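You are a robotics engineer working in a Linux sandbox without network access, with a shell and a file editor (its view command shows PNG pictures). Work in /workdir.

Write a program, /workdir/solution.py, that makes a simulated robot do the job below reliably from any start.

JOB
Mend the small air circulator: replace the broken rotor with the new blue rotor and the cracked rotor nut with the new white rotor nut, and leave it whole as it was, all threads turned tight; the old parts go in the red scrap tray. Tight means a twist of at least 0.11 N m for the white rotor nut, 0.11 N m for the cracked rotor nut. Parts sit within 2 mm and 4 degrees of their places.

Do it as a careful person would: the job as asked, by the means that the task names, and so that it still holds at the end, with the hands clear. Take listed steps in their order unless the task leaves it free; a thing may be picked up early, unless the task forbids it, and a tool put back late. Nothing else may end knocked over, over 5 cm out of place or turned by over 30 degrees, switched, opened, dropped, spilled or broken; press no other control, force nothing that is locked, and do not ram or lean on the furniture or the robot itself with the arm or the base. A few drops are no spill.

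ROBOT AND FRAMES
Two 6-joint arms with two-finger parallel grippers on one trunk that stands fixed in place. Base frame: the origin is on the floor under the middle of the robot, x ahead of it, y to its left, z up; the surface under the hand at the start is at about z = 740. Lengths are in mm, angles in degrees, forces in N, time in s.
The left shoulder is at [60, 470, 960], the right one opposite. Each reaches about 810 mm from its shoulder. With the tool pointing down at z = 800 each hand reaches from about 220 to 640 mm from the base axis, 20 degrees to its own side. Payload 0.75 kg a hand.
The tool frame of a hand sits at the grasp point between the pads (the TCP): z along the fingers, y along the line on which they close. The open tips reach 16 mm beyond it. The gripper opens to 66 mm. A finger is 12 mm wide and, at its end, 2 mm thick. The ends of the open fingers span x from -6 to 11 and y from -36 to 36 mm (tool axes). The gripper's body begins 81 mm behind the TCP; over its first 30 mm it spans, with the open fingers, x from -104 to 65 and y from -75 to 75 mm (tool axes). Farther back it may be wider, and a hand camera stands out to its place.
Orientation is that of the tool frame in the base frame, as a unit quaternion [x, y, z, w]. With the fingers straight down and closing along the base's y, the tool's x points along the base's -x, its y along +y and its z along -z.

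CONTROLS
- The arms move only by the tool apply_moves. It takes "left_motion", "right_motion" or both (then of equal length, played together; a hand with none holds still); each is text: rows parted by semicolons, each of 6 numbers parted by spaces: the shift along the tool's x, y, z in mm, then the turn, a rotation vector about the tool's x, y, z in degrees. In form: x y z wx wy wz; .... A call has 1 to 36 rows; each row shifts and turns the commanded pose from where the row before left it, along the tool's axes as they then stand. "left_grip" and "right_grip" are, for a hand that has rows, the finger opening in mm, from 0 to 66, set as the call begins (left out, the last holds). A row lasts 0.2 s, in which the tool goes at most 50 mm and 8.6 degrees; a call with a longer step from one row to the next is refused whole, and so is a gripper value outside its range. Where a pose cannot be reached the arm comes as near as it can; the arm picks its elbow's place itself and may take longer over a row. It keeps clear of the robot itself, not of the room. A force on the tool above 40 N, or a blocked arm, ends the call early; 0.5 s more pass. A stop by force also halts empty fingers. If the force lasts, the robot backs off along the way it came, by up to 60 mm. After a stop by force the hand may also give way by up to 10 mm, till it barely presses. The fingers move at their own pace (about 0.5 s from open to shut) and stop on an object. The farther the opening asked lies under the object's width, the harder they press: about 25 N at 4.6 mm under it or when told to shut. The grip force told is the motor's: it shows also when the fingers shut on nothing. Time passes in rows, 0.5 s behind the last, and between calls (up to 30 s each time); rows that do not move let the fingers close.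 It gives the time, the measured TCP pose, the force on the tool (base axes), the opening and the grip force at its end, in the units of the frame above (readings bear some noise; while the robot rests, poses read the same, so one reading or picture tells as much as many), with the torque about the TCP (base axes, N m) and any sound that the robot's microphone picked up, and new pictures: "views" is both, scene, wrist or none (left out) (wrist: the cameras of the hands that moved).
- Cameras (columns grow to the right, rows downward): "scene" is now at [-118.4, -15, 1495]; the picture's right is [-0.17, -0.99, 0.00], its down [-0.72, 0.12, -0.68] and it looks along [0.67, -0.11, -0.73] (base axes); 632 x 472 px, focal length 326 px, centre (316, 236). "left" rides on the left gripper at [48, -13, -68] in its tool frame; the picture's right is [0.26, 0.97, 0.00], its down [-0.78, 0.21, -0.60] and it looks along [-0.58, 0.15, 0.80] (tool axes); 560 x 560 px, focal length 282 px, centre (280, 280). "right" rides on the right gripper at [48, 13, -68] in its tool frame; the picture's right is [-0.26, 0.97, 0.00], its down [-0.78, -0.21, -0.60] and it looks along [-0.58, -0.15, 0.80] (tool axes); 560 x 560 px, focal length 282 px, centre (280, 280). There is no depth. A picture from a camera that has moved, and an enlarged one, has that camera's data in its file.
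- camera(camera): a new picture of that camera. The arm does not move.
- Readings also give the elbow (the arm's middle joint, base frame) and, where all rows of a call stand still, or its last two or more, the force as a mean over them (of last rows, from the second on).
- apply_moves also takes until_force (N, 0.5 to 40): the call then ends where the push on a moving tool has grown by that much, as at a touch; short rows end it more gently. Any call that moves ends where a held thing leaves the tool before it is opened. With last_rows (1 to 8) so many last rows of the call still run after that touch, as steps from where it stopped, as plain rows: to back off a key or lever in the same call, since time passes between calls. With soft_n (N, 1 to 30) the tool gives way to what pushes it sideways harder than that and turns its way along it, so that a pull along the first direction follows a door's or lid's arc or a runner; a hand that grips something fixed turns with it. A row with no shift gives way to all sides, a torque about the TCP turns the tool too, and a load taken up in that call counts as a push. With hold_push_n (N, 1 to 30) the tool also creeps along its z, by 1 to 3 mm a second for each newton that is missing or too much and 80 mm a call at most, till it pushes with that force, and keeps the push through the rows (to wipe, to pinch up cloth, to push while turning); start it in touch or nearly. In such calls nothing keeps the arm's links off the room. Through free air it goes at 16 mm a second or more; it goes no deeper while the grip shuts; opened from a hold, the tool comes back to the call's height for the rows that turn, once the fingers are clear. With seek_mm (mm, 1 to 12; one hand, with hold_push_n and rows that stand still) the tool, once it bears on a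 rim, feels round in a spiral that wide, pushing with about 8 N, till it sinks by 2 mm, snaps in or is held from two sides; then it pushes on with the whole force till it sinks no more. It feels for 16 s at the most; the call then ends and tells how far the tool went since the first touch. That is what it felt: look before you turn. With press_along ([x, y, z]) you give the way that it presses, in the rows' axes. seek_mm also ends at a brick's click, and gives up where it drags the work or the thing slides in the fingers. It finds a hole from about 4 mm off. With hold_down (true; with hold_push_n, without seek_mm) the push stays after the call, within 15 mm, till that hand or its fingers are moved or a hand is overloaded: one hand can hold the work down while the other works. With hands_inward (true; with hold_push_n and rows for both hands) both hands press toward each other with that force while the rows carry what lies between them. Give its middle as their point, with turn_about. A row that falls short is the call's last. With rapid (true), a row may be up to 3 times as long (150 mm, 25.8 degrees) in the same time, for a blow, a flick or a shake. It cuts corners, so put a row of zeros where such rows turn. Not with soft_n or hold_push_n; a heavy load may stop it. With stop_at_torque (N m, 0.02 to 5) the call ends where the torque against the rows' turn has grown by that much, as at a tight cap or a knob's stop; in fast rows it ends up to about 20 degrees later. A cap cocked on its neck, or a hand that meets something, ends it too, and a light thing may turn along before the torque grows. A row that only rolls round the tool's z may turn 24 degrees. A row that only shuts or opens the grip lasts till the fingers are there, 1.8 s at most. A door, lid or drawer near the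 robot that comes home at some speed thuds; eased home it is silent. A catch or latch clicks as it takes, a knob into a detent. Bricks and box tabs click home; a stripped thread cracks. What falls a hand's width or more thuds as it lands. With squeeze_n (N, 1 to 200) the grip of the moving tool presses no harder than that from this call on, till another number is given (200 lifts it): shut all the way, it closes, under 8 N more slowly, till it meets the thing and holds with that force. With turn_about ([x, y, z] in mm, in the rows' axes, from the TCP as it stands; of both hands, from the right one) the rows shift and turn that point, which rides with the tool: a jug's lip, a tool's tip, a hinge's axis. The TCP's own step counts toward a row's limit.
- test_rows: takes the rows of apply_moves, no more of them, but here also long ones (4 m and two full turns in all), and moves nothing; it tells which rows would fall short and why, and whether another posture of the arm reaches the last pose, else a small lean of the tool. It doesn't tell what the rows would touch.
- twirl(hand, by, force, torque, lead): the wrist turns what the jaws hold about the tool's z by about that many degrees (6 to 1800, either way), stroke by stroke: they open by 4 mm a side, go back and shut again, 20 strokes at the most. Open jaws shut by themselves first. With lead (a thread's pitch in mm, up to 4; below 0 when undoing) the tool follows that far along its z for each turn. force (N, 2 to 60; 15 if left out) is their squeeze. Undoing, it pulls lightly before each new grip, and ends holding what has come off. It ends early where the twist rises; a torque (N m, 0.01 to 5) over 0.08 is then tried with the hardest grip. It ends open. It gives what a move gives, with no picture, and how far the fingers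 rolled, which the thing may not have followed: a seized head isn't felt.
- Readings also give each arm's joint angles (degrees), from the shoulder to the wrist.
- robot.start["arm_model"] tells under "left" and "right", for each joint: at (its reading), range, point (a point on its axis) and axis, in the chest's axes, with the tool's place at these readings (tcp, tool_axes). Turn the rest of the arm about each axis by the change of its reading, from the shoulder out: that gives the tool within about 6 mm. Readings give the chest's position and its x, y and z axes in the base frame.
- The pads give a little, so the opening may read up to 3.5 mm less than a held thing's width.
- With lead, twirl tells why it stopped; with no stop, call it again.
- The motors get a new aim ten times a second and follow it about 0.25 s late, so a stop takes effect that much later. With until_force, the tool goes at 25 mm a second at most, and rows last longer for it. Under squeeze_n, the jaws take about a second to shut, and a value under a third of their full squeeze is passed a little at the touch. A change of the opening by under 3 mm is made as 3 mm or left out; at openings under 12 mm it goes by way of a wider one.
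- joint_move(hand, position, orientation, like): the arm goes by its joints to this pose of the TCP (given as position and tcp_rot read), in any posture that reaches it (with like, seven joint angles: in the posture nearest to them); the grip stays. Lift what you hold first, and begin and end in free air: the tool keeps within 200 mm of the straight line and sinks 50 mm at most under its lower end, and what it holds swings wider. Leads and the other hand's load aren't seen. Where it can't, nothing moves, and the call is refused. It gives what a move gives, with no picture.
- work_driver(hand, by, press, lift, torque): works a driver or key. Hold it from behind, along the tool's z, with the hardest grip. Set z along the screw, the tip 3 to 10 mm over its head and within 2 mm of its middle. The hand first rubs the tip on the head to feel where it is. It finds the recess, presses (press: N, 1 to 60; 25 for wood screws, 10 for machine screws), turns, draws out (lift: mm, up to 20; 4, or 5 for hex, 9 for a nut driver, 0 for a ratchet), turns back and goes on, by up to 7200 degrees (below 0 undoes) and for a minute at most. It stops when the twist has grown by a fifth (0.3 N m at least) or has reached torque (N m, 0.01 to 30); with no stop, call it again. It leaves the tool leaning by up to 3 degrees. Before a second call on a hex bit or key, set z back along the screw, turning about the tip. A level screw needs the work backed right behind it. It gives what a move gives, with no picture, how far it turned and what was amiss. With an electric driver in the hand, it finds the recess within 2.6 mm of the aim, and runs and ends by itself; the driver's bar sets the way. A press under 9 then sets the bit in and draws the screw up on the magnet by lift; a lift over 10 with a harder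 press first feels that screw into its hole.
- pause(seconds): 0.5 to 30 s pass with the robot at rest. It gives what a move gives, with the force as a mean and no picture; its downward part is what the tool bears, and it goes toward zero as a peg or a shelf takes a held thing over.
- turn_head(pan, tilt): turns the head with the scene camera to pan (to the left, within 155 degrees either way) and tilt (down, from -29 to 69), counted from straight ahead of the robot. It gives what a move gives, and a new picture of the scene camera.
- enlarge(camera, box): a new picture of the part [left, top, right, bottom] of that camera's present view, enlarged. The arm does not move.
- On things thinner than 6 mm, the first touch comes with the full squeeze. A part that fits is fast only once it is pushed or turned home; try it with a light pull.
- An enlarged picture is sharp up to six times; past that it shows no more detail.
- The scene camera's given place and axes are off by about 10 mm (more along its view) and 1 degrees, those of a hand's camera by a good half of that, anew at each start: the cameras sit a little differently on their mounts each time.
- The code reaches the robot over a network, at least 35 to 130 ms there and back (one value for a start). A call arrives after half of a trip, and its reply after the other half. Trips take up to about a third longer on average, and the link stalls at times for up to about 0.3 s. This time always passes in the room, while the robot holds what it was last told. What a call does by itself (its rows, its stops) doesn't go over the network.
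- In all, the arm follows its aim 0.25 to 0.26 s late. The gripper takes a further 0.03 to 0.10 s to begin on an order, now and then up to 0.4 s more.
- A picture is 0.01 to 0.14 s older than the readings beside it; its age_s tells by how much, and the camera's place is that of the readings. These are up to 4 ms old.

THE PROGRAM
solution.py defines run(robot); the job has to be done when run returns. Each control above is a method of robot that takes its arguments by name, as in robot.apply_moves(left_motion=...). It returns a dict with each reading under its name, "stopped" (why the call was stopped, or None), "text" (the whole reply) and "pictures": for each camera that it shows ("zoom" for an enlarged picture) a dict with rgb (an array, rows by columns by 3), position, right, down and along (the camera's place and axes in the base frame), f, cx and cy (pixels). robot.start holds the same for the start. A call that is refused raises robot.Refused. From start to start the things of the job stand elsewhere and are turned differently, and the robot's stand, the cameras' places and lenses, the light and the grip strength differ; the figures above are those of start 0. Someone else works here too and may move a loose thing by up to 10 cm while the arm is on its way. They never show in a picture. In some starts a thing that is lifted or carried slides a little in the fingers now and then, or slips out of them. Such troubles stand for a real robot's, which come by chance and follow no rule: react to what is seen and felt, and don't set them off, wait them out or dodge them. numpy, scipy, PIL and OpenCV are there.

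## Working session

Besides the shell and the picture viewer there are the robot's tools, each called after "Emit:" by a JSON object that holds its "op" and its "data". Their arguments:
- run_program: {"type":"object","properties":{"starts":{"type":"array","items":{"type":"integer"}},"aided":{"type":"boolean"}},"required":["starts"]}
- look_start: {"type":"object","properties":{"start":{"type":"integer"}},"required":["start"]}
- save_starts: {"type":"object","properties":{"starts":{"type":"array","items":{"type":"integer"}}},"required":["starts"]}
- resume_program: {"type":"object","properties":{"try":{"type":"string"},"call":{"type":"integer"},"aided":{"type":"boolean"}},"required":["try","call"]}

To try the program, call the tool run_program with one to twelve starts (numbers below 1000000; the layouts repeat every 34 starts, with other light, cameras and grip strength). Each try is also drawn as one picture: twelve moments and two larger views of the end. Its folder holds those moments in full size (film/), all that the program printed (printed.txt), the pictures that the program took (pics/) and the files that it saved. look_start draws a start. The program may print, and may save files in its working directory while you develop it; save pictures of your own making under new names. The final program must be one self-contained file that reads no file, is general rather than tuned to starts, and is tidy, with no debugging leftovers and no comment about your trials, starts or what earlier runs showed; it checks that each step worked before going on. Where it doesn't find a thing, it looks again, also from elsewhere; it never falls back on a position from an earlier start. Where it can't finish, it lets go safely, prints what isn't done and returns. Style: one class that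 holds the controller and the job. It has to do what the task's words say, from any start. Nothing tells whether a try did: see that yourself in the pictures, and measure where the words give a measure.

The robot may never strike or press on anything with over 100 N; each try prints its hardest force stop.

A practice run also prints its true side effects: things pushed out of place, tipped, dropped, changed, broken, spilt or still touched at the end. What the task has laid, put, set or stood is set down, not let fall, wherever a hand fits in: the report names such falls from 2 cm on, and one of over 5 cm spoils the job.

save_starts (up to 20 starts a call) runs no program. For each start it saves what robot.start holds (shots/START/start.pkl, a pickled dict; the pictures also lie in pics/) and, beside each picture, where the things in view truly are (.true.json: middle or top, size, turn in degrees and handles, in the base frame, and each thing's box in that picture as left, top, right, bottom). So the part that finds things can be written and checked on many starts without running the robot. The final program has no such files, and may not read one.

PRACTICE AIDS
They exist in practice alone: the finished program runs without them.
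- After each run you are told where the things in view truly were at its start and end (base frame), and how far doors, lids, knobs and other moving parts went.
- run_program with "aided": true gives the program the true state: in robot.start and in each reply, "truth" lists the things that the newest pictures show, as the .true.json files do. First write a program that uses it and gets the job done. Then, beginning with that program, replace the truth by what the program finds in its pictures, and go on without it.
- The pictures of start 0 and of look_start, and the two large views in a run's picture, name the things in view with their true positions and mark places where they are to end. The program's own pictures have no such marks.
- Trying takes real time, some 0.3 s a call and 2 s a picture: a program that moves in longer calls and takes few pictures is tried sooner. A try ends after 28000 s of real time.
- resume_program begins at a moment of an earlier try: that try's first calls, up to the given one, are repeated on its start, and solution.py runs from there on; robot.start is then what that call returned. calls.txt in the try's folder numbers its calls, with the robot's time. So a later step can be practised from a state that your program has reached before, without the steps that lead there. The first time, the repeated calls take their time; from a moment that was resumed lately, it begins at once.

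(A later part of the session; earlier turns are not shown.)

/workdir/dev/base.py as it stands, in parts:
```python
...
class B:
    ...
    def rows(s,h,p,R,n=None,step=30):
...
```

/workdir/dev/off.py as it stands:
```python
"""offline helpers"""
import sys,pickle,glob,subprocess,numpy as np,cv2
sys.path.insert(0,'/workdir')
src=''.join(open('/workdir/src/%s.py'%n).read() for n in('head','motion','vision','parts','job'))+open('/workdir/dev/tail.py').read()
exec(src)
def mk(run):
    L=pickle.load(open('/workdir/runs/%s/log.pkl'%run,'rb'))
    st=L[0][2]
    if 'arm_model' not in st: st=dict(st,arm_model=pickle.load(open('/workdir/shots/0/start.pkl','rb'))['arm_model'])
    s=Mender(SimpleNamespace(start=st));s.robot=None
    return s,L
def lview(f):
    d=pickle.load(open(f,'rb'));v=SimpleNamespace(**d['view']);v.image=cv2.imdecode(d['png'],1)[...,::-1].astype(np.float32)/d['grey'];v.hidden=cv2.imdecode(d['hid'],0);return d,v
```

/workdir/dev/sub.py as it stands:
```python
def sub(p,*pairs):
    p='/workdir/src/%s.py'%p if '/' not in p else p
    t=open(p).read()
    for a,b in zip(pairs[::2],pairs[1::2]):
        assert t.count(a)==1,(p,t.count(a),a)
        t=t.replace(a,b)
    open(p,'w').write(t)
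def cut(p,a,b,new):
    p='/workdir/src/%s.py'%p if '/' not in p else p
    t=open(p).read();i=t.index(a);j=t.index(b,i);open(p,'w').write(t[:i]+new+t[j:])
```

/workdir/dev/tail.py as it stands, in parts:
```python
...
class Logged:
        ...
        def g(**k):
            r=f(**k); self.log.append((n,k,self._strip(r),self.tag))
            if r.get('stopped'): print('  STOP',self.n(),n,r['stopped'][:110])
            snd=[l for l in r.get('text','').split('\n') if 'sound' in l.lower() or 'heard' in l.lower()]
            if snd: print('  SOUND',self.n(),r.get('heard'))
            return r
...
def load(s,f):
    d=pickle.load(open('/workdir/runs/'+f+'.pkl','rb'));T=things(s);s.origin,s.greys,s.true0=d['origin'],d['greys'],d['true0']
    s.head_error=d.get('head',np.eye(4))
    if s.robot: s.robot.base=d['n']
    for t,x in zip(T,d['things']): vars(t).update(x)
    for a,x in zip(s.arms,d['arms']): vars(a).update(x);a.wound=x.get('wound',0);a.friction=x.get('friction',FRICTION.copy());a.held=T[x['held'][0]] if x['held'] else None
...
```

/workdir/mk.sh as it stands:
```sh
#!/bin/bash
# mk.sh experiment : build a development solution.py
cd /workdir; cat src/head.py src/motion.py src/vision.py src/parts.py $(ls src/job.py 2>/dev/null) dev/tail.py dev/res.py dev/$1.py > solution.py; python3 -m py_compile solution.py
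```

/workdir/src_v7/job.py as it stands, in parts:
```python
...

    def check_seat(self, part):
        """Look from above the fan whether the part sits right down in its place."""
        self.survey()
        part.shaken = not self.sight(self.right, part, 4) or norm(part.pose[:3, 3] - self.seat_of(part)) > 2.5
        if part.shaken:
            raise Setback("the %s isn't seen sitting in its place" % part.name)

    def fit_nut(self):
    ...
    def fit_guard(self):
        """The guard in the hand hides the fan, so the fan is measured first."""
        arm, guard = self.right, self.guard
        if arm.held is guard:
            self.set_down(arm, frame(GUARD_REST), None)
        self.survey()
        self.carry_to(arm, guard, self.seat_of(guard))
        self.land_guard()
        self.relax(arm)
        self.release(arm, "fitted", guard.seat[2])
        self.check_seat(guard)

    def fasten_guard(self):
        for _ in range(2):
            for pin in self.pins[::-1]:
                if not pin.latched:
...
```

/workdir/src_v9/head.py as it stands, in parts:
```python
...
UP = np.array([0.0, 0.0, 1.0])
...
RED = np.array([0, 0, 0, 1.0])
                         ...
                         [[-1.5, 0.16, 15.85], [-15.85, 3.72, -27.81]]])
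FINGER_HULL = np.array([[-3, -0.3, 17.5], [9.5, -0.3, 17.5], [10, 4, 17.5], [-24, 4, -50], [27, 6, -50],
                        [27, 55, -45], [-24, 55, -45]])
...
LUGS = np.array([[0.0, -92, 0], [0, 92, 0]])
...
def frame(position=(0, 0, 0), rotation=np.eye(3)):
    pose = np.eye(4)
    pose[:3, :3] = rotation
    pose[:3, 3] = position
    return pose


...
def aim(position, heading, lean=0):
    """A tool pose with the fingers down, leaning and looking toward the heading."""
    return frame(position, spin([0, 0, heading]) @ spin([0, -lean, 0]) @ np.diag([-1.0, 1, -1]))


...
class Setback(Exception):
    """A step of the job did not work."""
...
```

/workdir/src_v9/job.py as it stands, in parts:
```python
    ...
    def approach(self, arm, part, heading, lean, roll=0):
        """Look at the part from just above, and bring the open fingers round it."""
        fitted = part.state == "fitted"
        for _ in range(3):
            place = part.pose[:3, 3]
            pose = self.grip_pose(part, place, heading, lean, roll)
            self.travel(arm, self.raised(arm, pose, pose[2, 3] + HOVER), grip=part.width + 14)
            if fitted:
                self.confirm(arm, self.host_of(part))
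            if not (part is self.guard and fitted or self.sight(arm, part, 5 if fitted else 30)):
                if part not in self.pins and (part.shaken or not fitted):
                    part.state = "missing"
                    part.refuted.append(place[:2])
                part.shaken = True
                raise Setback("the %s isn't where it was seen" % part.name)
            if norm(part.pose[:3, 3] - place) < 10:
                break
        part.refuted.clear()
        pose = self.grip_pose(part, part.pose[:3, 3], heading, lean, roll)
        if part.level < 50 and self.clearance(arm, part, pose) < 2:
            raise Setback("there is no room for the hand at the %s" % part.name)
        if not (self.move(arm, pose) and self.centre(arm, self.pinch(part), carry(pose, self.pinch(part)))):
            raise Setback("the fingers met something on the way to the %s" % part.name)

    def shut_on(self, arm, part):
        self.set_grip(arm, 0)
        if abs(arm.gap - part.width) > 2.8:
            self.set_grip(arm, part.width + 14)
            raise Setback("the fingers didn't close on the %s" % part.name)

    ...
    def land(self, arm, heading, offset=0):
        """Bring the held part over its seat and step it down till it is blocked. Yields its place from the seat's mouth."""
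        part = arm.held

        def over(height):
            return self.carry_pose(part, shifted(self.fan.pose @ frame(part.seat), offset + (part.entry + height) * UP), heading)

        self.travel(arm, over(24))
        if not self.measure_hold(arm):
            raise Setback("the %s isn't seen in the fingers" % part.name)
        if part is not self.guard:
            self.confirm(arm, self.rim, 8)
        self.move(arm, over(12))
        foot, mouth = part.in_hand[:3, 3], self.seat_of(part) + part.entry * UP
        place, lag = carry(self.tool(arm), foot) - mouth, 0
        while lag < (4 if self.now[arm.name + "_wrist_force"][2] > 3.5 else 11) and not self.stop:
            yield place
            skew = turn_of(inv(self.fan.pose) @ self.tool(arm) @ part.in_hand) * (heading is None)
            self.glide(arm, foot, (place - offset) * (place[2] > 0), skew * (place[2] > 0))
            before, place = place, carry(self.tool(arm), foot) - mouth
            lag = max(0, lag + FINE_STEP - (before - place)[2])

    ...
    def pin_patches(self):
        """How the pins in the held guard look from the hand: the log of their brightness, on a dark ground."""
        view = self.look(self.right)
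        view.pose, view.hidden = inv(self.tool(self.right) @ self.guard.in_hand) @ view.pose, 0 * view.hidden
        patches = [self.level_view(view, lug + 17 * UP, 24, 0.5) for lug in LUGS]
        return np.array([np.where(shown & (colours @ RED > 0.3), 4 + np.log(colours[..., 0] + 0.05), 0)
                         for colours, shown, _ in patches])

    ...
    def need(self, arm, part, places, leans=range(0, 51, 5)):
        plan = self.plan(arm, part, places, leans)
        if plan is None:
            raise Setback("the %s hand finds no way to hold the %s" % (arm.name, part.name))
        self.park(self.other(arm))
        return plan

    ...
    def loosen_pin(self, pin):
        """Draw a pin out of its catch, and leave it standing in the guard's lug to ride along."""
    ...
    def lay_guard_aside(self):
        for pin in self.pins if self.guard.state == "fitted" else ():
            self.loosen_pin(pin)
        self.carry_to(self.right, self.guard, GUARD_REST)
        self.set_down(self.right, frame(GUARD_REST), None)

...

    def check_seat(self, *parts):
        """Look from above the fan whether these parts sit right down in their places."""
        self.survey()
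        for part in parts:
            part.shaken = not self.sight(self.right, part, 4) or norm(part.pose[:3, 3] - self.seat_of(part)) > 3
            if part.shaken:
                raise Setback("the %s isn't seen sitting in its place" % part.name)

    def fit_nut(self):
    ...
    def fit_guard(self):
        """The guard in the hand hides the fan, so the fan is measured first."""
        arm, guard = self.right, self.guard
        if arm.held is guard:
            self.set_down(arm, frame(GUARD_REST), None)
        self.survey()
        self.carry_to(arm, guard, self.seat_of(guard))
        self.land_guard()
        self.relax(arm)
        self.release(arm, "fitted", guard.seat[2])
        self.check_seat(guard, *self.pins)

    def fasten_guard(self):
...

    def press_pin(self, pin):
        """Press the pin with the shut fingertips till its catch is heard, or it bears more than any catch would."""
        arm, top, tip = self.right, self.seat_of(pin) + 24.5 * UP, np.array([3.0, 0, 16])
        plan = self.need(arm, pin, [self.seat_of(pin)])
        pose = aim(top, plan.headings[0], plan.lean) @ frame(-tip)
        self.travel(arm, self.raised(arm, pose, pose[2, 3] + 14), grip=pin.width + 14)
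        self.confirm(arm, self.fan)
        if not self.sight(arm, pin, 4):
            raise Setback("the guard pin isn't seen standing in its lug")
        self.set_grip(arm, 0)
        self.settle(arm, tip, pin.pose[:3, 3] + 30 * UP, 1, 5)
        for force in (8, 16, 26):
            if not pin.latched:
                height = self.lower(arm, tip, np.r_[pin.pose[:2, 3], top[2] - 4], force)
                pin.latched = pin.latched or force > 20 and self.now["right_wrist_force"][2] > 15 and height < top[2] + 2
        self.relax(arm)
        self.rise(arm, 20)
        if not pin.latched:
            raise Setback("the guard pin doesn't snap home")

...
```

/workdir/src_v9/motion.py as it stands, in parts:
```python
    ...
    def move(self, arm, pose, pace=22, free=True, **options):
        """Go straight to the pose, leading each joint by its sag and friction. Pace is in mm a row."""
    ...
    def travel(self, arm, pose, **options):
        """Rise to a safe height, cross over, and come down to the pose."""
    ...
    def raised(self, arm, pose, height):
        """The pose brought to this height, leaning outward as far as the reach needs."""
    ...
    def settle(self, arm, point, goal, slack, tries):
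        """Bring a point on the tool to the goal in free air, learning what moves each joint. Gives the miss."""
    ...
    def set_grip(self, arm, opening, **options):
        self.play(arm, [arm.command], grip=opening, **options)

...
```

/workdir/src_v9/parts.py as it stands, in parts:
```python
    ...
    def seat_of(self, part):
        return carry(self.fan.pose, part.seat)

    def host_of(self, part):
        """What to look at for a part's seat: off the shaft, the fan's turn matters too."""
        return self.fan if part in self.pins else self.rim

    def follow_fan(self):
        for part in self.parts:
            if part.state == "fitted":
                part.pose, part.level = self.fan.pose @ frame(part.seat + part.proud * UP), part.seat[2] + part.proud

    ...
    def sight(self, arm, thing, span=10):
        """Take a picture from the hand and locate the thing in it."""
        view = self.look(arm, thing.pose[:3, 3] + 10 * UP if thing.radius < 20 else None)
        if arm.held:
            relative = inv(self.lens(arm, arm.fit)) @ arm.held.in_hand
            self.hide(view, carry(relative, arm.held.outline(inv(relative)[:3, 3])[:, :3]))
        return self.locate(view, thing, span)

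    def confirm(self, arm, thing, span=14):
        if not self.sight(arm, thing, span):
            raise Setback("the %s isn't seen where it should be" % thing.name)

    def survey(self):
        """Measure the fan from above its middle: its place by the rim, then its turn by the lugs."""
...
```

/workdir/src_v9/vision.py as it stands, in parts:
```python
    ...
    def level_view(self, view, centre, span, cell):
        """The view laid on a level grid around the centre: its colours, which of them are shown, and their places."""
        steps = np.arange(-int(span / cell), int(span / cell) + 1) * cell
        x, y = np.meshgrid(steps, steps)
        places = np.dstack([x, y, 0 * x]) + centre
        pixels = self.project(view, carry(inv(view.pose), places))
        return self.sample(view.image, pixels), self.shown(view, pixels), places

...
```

View /workdir/pics/m.png

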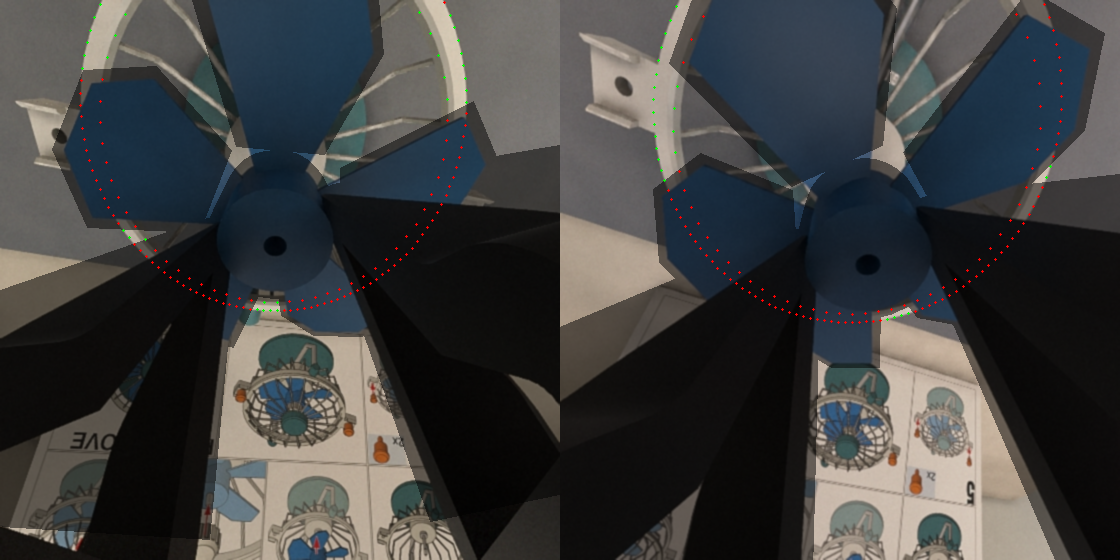

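```bash
cd /workdir && grep -h "land guard" runs/083_*/out.txt | sed 's/  */ /g; s/\[ /[/g; s/land guard//; s/n[0-9]* z0 [0-9]* //' | cut -c1-230
```

```text
 600  at [0.5 -0.1 0.1 0.4] end [0. -0.1 -3.2 0.4] F2 <[2 7] A[393 164] z[2.3 2.8] T[(-2, 0), (-3, 0)]> <[2 10] A[393 164] z[3. 3.5] T[(-3, 0), (-3, 0)]>
 660  at [0.3 0.3 0.5 -0.5] end [0.7 0.1 -4.2 -0.1] F2 <[4 4] A[383 61] z[2.7 1.3] T[(-2, 0), (-1, 0)]> <[7 4] A[383 61] z[5.1 3.3] T[(-5, 0), (-4, 0)]>
 581  at [0.1 0.2 0.7 0. ] end [-0.7 0. -3.5 -0. ] F1 <[9 12] A[381 271] z[2.8 2.7] T[(-3, 0), (-2, 0)]> <[8 13] A[381 271] z[3.7 3.3] T[(-4, 0), (-3, 0)]>
 591  at [-0.5 -0.6 -0.1 -0.2] end [0.1 -0.4 -1.7 -0.2] F1 <[2 43] A[369 336] z[1.4 2. ] T[(-1, 0), (-1, 1)]>
 626  at [-0.8 0.5 0.7 0.2] end [-0.4 -0.1 -2.9 0.1] F1 <[5 9] A[367 227] z[2.8 1. ] T[(-3, 1), (0, 1)]> <[9 40] A[367 227] z[3.7 2.1] T[(-4, 1), (-1, 1)]>
 652  at [0.1 0.1 0.7 0.6] end [-0.4 0.6 -2.9 -0.1] F3 <[1 27] A[377 188] z[1.4 2.1] T[(0, 1), (-2, 1)]> <[9 35] A[377 188] z[2.9 3. ] T[(-2, 2), (-3, 1)]>
 688  at [0.6 -0.5 0.1 -0. ] end [1.7 -0.1 -2.5 -0.1] F5 <[1 22] A[376 335] z[2.3 1.3] T[(-2, 0), (-1, 0)]> <[12 24] A[376 335] z[3.3 1.1] T[(-3, 1), (-1, 2)]>
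 714  at [-0.5 -0.4 0.7 0.5] end [0.3 -0.6 -1.8 -0.2] F1 <[7 37] A[366 244] z[2.2 1.4] T[(-2, 1), (-1, 1)]>
 742  at [0.3 -0.6 -0.4 -0.1] end [0.2 0.5 -3.2 -0.1] F3 <[2 8] A[375 215] z[2.9 2.2] T[(-2, 0), (-2, 0)]> <[11 37] A[375 215] z[3.7 2.7] T[(-3, 0), (-3, 0)]>
 769  at [0.3 -0.7 1.4 -0.4] end [-0.5 -0.2 -4. 0.4] F0 <[4 16] A[378 280] z[2.9 2.6] T[(-2, 0), (-3, 0)]> <[4 23] A[378 280] z[4. 3.9] T[(-3, 1), (-4, 1)]>
 578  at [0.7 -0.1 1.1 -0.1] end [-0.9 -0.1 -2. -0.2] F1 <[24 51] A[288 139] z[2. 2.] T[(-2, 0), (-2, 0)]>
 604  at [-0.2 0.2 -0.3 -0.1] end [-0.2 -0.2 -3.3 0. ] F2 <[3 12] A[320 236] z[2.8 2.8] T[(-2, 1), (-3, 0)]> <[3 9] A[320 236] z[3.4 3.1] T[(-2, 1), (-4, 1)]>
 575  at [1.2 0.1 0.6 0.2] end [0.1 -0.2 -3. -0. ] F1 <[0 13] A[359 335] z[2.3 2.5] T[(-2, 0), (-2, 0)]> <[1 16] A[359 335] z[3. 2.9] T[(-3, 0), (-3, 0)]>
 562  at [0.4 0.1 0.8 0.1] end [0.1 0.4 -4.1 0.1] F1 <[1 5] A[396 133] z[2.5 2.5] T[(-2, 0), (-2, 0)]> <[1 5] A[396 133] z[4.1 4.1] T[(-4, 0), (-4, 0)]>
 603  at [-0.5 -0.3 -0. -0. ] end [-0.5 -0.2 -3.3 0.2] F1 <[3 0] A[403 0] z[2.3 2.4] T[(-2, 0)]> <[4 0] A[403 0] z[3.3 3.4] T[(-2, 0)]>
 668  at [-0.2 -0.1 0.5 -0.2] end [0.5 0.6 -4.6 0.4] F1 <[7 0] A[399 0] z[4.3 2.8] T[(-4, 0), (-3, 0)]> <[10 0] A[399 0] z[5.5 3.8] T[(-5, 0), (-4, 0)]>
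 594  at [0.3 0.2 0. 0.2] end [-0.6 -0.4 -5.4 0.1] F-0 <[4 2] A[380 351] z[2.1 1.7] T[(-2, 1), (-1, 1)]> <[4 4] A[380 351] z[5.5 5.2] T[(-5, 0), (-4, 0)]>
 642  at [-0.4 0.1 0.1 -0. ] end [-0.1 -0.1 -3.3 0.1] F2 <[0 12] A[393 332] z[3.1 3.4] T[(-3, 0), (-4, 0)]>
```

```bash
cd /workdir && cat > dev/t_pp.py <<'EOF'
exec(open('/workdir/dev/off.py').read())
run=sys.argv[1];s,L=mk(run)
pics=sorted(glob.glob('/workdir/runs/%s/pics/*.png'%run))
pc=[i for i,l in enumerate(L) if i and l[2].get('pictures')]
pics=[p for p in pics if not os.path.basename(p).startswith('000')]
print(len(pics),len(pc))
M=dict(zip(pc,pics));rows=[]
for end in map(int,sys.argv[2:]):
    ks=[k for k in pc if k<=end and k>end-26][-4:]
    ims=[cv2.imread(M[k]) for k in (ks[-3] if len(ks)>3 else ks[-2],ks[-1])];print(ks)
    rows.append(np.hstack([cv2.resize(i[20:260,320:560],None,fx=2,fy=2) for i in ims]))
cv2.imwrite('/workdir/pics/m.png',np.vstack(rows))
EOF
python3 dev/t_pp.py 083_start44 591 742
```

```text
118 118
[571, 573, 591]
[717, 719, 739, 742]
```

View /workdir/pics/m.png

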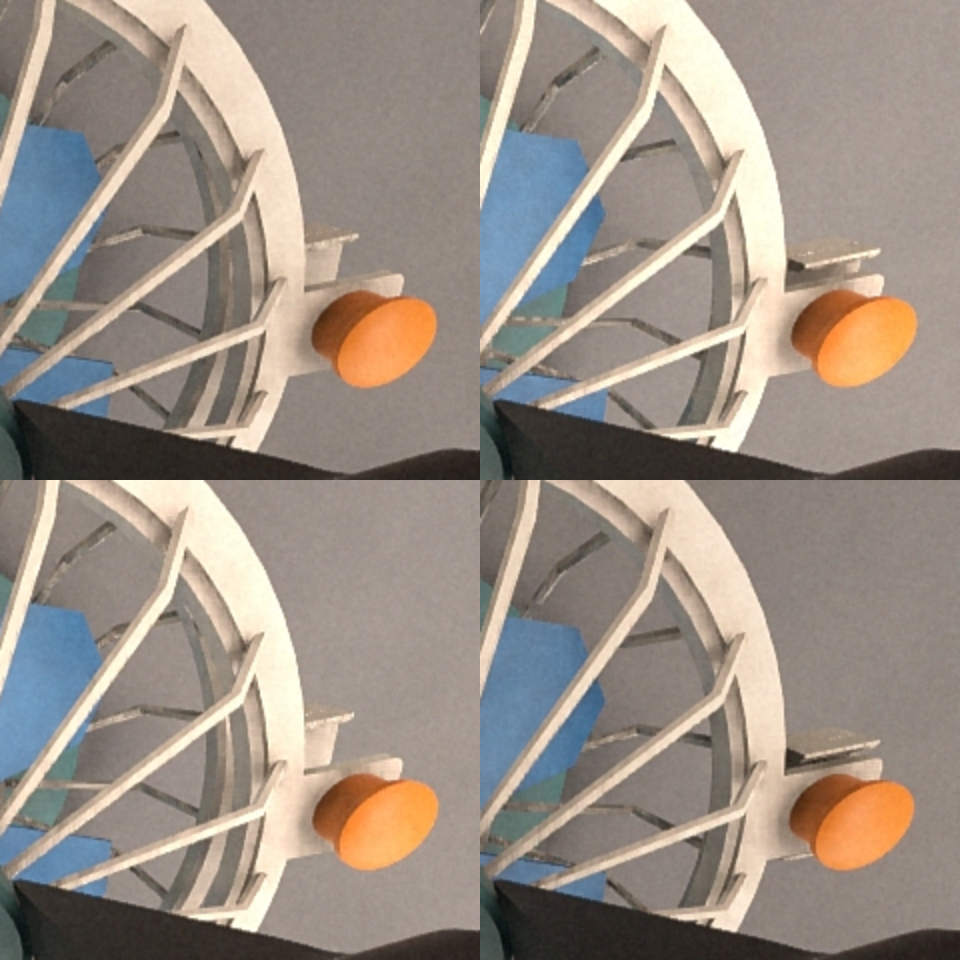

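```bash
cd /workdir && sed -i 's/i\[20:260,320:560\],None,fx=2,fy=2/i[260:380,0:160],None,fx=3,fy=3/' dev/t_pp.py && python3 dev/t_pp.py 083_start44 591 742
```

```text
118 118
[571, 573, 591]
[717, 719, 739, 742]
```

View /workdir/pics/m.png

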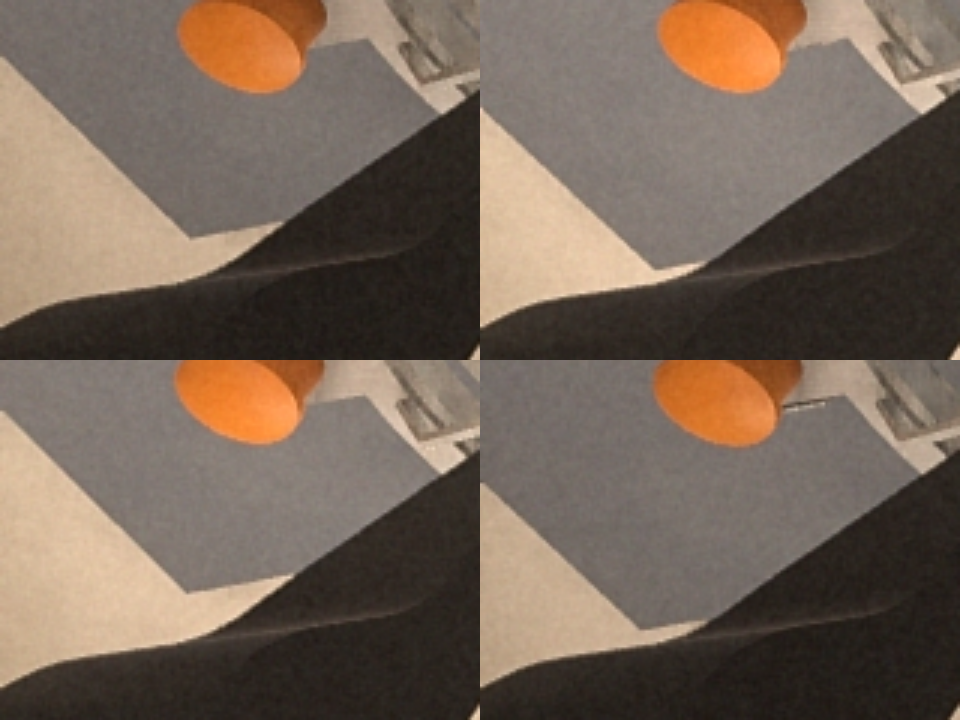

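```bash
cd /workdir && cat dev/t_pin2.py | head -50; python3 -c "
import cv2,glob
p=sorted(glob.glob('/workdir/runs/083_start44/pics/*.png'))
import pickle
d=pickle.load(open('/workdir/dev/pinset.pkl','rb'));print(type(d),len(d));print([type(x) for x in d[0]])
"
```

```text
exec(open('/workdir/dev/off.py').read())
D=pickle.load(open('dev/pinset.pkl','rb'));s,_=mk('071_start9');R=[]
def patch(d,sh,k):
    v=SimpleNamespace(**d['view']);v.image=cv2.GaussianBlur(cv2.imread(sh[1])[...,::-1].astype(np.float32),(0,0),.7)/d['grey'];v.pose=inv(d['pose'])
    c,shown,_=s.level_view(v,LUGS[k]+17*UP,24,.5)
    return c,shown&(c[...,3]>.3)
for d in D:
    for k in (0,1):
        c0,m0=patch(d,d['shots'][0],k)
        for sh in d['shots'][1:]:
            if len(sh[2])<2 or sh[3]>0: continue
            c,m=patch(d,sh,k);u=m|m0
            ch=(m^m0)|(u&(np.abs(np.log((c[...,0]+.05)/(c0[...,0]+.05)))>.25))
            R.append((sh[2][k][0]-sh[3],sh[2][k][1],sh[3],k,ch.sum()/max(u.sum(),1),ch.sum()/np.sqrt(u.sum()+1)/2,m0.sum()/4,int(d['run'][9:]),sh[0]))
R=np.array(R);np.set_printoptions(precision=2)
ok=(R[:,0]<=1)&(R[:,1]<=3);print('in',ok.sum(),np.percentile(R[ok,4:6],[50,80,90,95,99,100],axis=0).T)
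print(R[(R[:,0]>=2)&(R[:,2]<=-2)|(R[:,1]>12)])
<class 'list'> 49
[<class 'str'>, <class 'str'>, <class 'str'>, <class 'str'>, <class 'str'>]
```

```bash
cd /workdir && cat > dev/t_pin3.py <<'EOF'
exec(open('/workdir/dev/off.py').read())
D=pickle.load(open('dev/pinset.pkl','rb'));s,_=mk('071_start9');R=[]
def patch(d,sh,k):
    v=SimpleNamespace(**d['view']);v.image=cv2.GaussianBlur(cv2.imread(sh[1])[...,::-1].astype(np.float32),(0,0),.7)/d['grey'];v.pose=inv(d['pose'])
    c,shown,_=s.level_view(v,LUGS[k]+17*UP,24,.5)
    old=np.where(shown&(c[...,3]>.3),4+np.log(c[...,0]+.05),0)
    m=shown&(c[...,0]+.08>1.8*(c[...,2]+.08));g=np.log(c[...,1]+.05)
    new=np.where(m,4+g-(np.median(g[m]) if m.any() else 0),0)
    return old,new
for d in D:
    for k in (0,1):
        h=patch(d,d['shots'][0],k)
        for sh in d['shots'][1:]:
            if len(sh[2])<2 or sh[3]>0: continue
            p=patch(d,sh,k)
            R.append((sh[2][k][0]-sh[3],sh[2][k][1],sh[3],k,*[(np.abs(a-b)>.25).sum()/max((a+b>0).sum(),1) for a,b in zip(h,p)],*[(a>0).sum()/4 for a in h],int(d['run'][9:]),sh[0]))
R=np.array(R);np.set_printoptions(precision=2)
ok=(R[:,0]<=1)&(R[:,1]<=3);print('in',ok.sum(),np.percentile(R[ok,4:8],[0,5,50,80,90,95,99,100],axis=0).T)
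print(R[(R[:,0]>=2)&(R[:,2]<=-2)|(R[:,1]>12)])
EOF
python3 dev/t_pin3.py
```

```text
in 290 [[  0.     0.01   0.1    0.19   0.28   0.38   1.     1.  ]
 [  0.     0.01   0.1    0.16   0.21   0.31   1.     1.  ]
 [  0.    72.36 305.75 393.5  403.   438.75 449.75 449.75]
 [  0.    71.86 306.75 393.25 402.25 451.   463.03 463.25]]
[[  2.     1.    -3.     0.     0.06   0.08 403.   403.25  17.   246.  ]
 [  2.    19.    -2.     0.     0.43   0.45 393.75 393.25  17.   287.  ]
 [  2.     4.    -2.     1.     0.09   0.08 334.   332.5   17.   276.  ]
 [  2.     6.    -2.     1.     0.22   0.21 334.   332.5   17.   287.  ]
 [  2.     0.    -2.     1.     0.26   0.25 332.   331.5   17.   451.  ]
 [  1.    13.    -1.     1.     0.47   0.48 332.   331.5   17.   457.  ]
 [  2.    15.    -2.     0.     0.62   0.55 400.5  398.5   17.   523.  ]
 [  2.     0.    -2.     0.     0.27   0.25 394.5  394.75  17.   561.  ]
 [  2.     0.    -2.     0.     0.27   0.25 394.5  394.75  17.   563.  ]
 [  2.     0.    -2.     0.     0.22   0.25 394.5  394.75  17.   565.  ]
 [  2.     0.    -2.     0.     0.24   0.25 394.5  394.75  17.   567.  ]
 [  2.    20.    -2.     0.     0.71   0.52 394.5  394.75  17.   569.  ]
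 [  3.     2.    -2.     1.     0.1    0.09 330.5  329.25  17.   561.  ]
 [  3.     3.    -2.     1.     0.11   0.1  330.5  329.25  17.   563.  ]
 [  2.    10.    -2.     1.     0.32   0.33 330.5  329.25  17.   565.  ]
 [  2.    11.    -2.     1.     0.34   0.34 330.5  329.25  17.   567.  ]
 [  2.    11.    -2.     1.     0.34   0.35 330.5  329.25  17.   569.  ]
 [  2.     1.    -3.     0.     0.06   0.07 404.   402.25  17.   586.  ]
 [  2.    12.    -3.     0.     0.14   0.12 306.5  307.    20.   310.  ]
 [  2.    12.    -3.     1.     0.39   0.78 214.75 263.75  20.   310.  ]
 [  2.     5.    -2.     0.     0.21   0.22 291.   291.5   20.   353.  ]
 [  2.    20.    -2.     1.     0.81   0.59 216.75 271.    20.   353.  ]
 [  2.     7.    -2.     0.     0.26   0.35 325.25 324.5   20.   417.  ]
 [  2.    19.    -2.     0.     0.36   0.39 401.   411.25  26.   147.  ]
 [  2.     0.    -2.     1.     0.42   0.43  79.5   83.75  26.   147.  ]
 [  4.     6.    -4.     0.     0.45   0.38 443.25 457.    26.   341.  ]
 [  2.    12.    -2.     1.     0.25   0.28 153.5  165.75  26.   358.  ]
 [  3.    19.    -3.     0.     0.51   0.52 386.75 417.25  26.   405.  ]
 [  3.    19.    -3.     1.     0.46   0.76 156.25 176.25  26.   405.  ]
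 [  2.     0.    -2.     1.     0.32   0.26 195.5  223.5   26.   446.  ]
 [  2.     0.    -2.     1.     0.32   0.29 195.5  223.5   26.   448.  ]
 [  2.     9.    -2.     1.     0.58   0.61  83.5   83.     9.   154.  ]
 [  2.     8.    -2.     0.     1.     1.     0.5    0.5    9.   280.  ]
 [  4.    22.    -5.     0.     1.     1.     0.5    0.5    9.   282.  ]
 [  2.     9.    -2.     0.     0.45   0.4  183.25 182.25   9.   422.  ]
 [  2.    11.    -2.     1.     0.27   0.21  77.75  77.25   9.   422.  ]
 [  2.    12.    -2.     1.     0.43   0.2   71.    71.     9.   439.  ]
 [  3.    18.    -3.     1.     0.57   0.31  71.    71.     9.   441.  ]
 [  3.    18.    -3.     1.     0.63   0.3   71.    71.     9.   443.  ]
 [  4.    34.    -6.     1.     0.91   0.52  71.    71.     9.   448.  ]]
```

```bash
cd /workdir && cat > /tmp/e.py <<'EOF'
exec(open('/workdir/dev/sub.py').read())
sub('job','''            if fitted:
                self.confirm(arm, self.host_of(part))
            if not (part is self.guard and fitted or self.sight(arm, part, 5 if fitted else 30)):''',
'''            if fitted and part not in self.pins:
                self.confirm(arm, self.rim)
            if not (part is self.guard and fitted or self.sight(arm, part, 7 if fitted else 30)):''',
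'''        if part is not self.guard:
            self.confirm(arm, self.rim, 8)
''','''        if part is self.new_rotor:
            self.move(arm, over(24) @ frame([0, 50, 0]))
            self.confirm(arm, self.rim, 8)
            self.move(arm, over(24))
        elif part is self.new_nut:
            self.confirm(arm, self.rim, 8)
''',
'''        return np.array([np.where(shown & (colours @ RED > 0.3), 4 + np.log(colours[..., 0] + 0.05), 0)
                         for colours, shown, _ in patches])''',
'''        return np.array([shown * (colours @ [1, 0, -1.8, 0] > 0.06) * (4 + np.log(colours[..., 0] + 0.05))
                         for colours, shown, _ in patches])''',
'''        self.check_seat(guard, *self.pins)
''','''        self.check_seat(guard)
        for pin in self.pins:
            if not self.sight(arm, pin, 4):
                self.inspect_pin(pin)
''',
'''    def check_seat(self, *parts):
        """Look from above the fan whether these parts sit right down in their places."""
        self.survey()
        for part in parts:
            part.shaken = not self.sight(self.right, part, 4) or norm(part.pose[:3, 3] - self.seat_of(part)) > 3
            if part.shaken:
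                raise Setback("the %s isn't seen sitting in its place" % part.name)
''','''    def check_seat(self, part):
        """Look from above the fan whether the part sits right down in its place."""
        self.survey()
        part.shaken = not self.sight(self.right, part, 4) or norm(part.pose[:3, 3] - self.seat_of(part)) > 3
        if part.shaken:
            raise Setback("the %s isn't seen sitting in its place" % part.name)
''')
cut('job','    def press_pin','        self.set_grip(arm, 0)\n        self.settle(arm, tip','''    def inspect_pin(self, pin):
        """Bring the open right hand over a pin, and measure it where it stands in its lug."""
        arm = self.right
        plan = self.need(arm, pin, [self.seat_of(pin)])
        pose = aim(self.seat_of(pin) + pin.height * UP, plan.headings[0], plan.lean) @ frame(-FINGERTIP)
        self.travel(arm, self.raised(arm, pose, pose[2, 3] + 14), grip=pin.width + 14)
        self.confirm(arm, pin, 7)

    def press_pin(self, pin):
        """Press the pin with the shut fingertips till its catch is heard, or it bears more than any catch would."""
        arm, top, tip = self.right, self.seat_of(pin) + 24.5 * UP, FINGERTIP
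        self.inspect_pin(pin)
''')
sub('head','FINGER_HULL =','FINGERTIP = np.array([3.0, 0, 16])\nFINGER_HULL =')
cut('parts','    def host_of','    def follow_fan','')
sub('job','''        for pin in self.pins if self.guard.state == "fitted" else ():
            self.loosen_pin(pin)
''','''        if self.guard.state == "fitted":
            for pin in self.pins:
                self.loosen_pin(pin)
            self.survey()
''')
EOF
python3 /tmp/e.py && ./mk.sh y2 && echo ok
```

```text
ok
```

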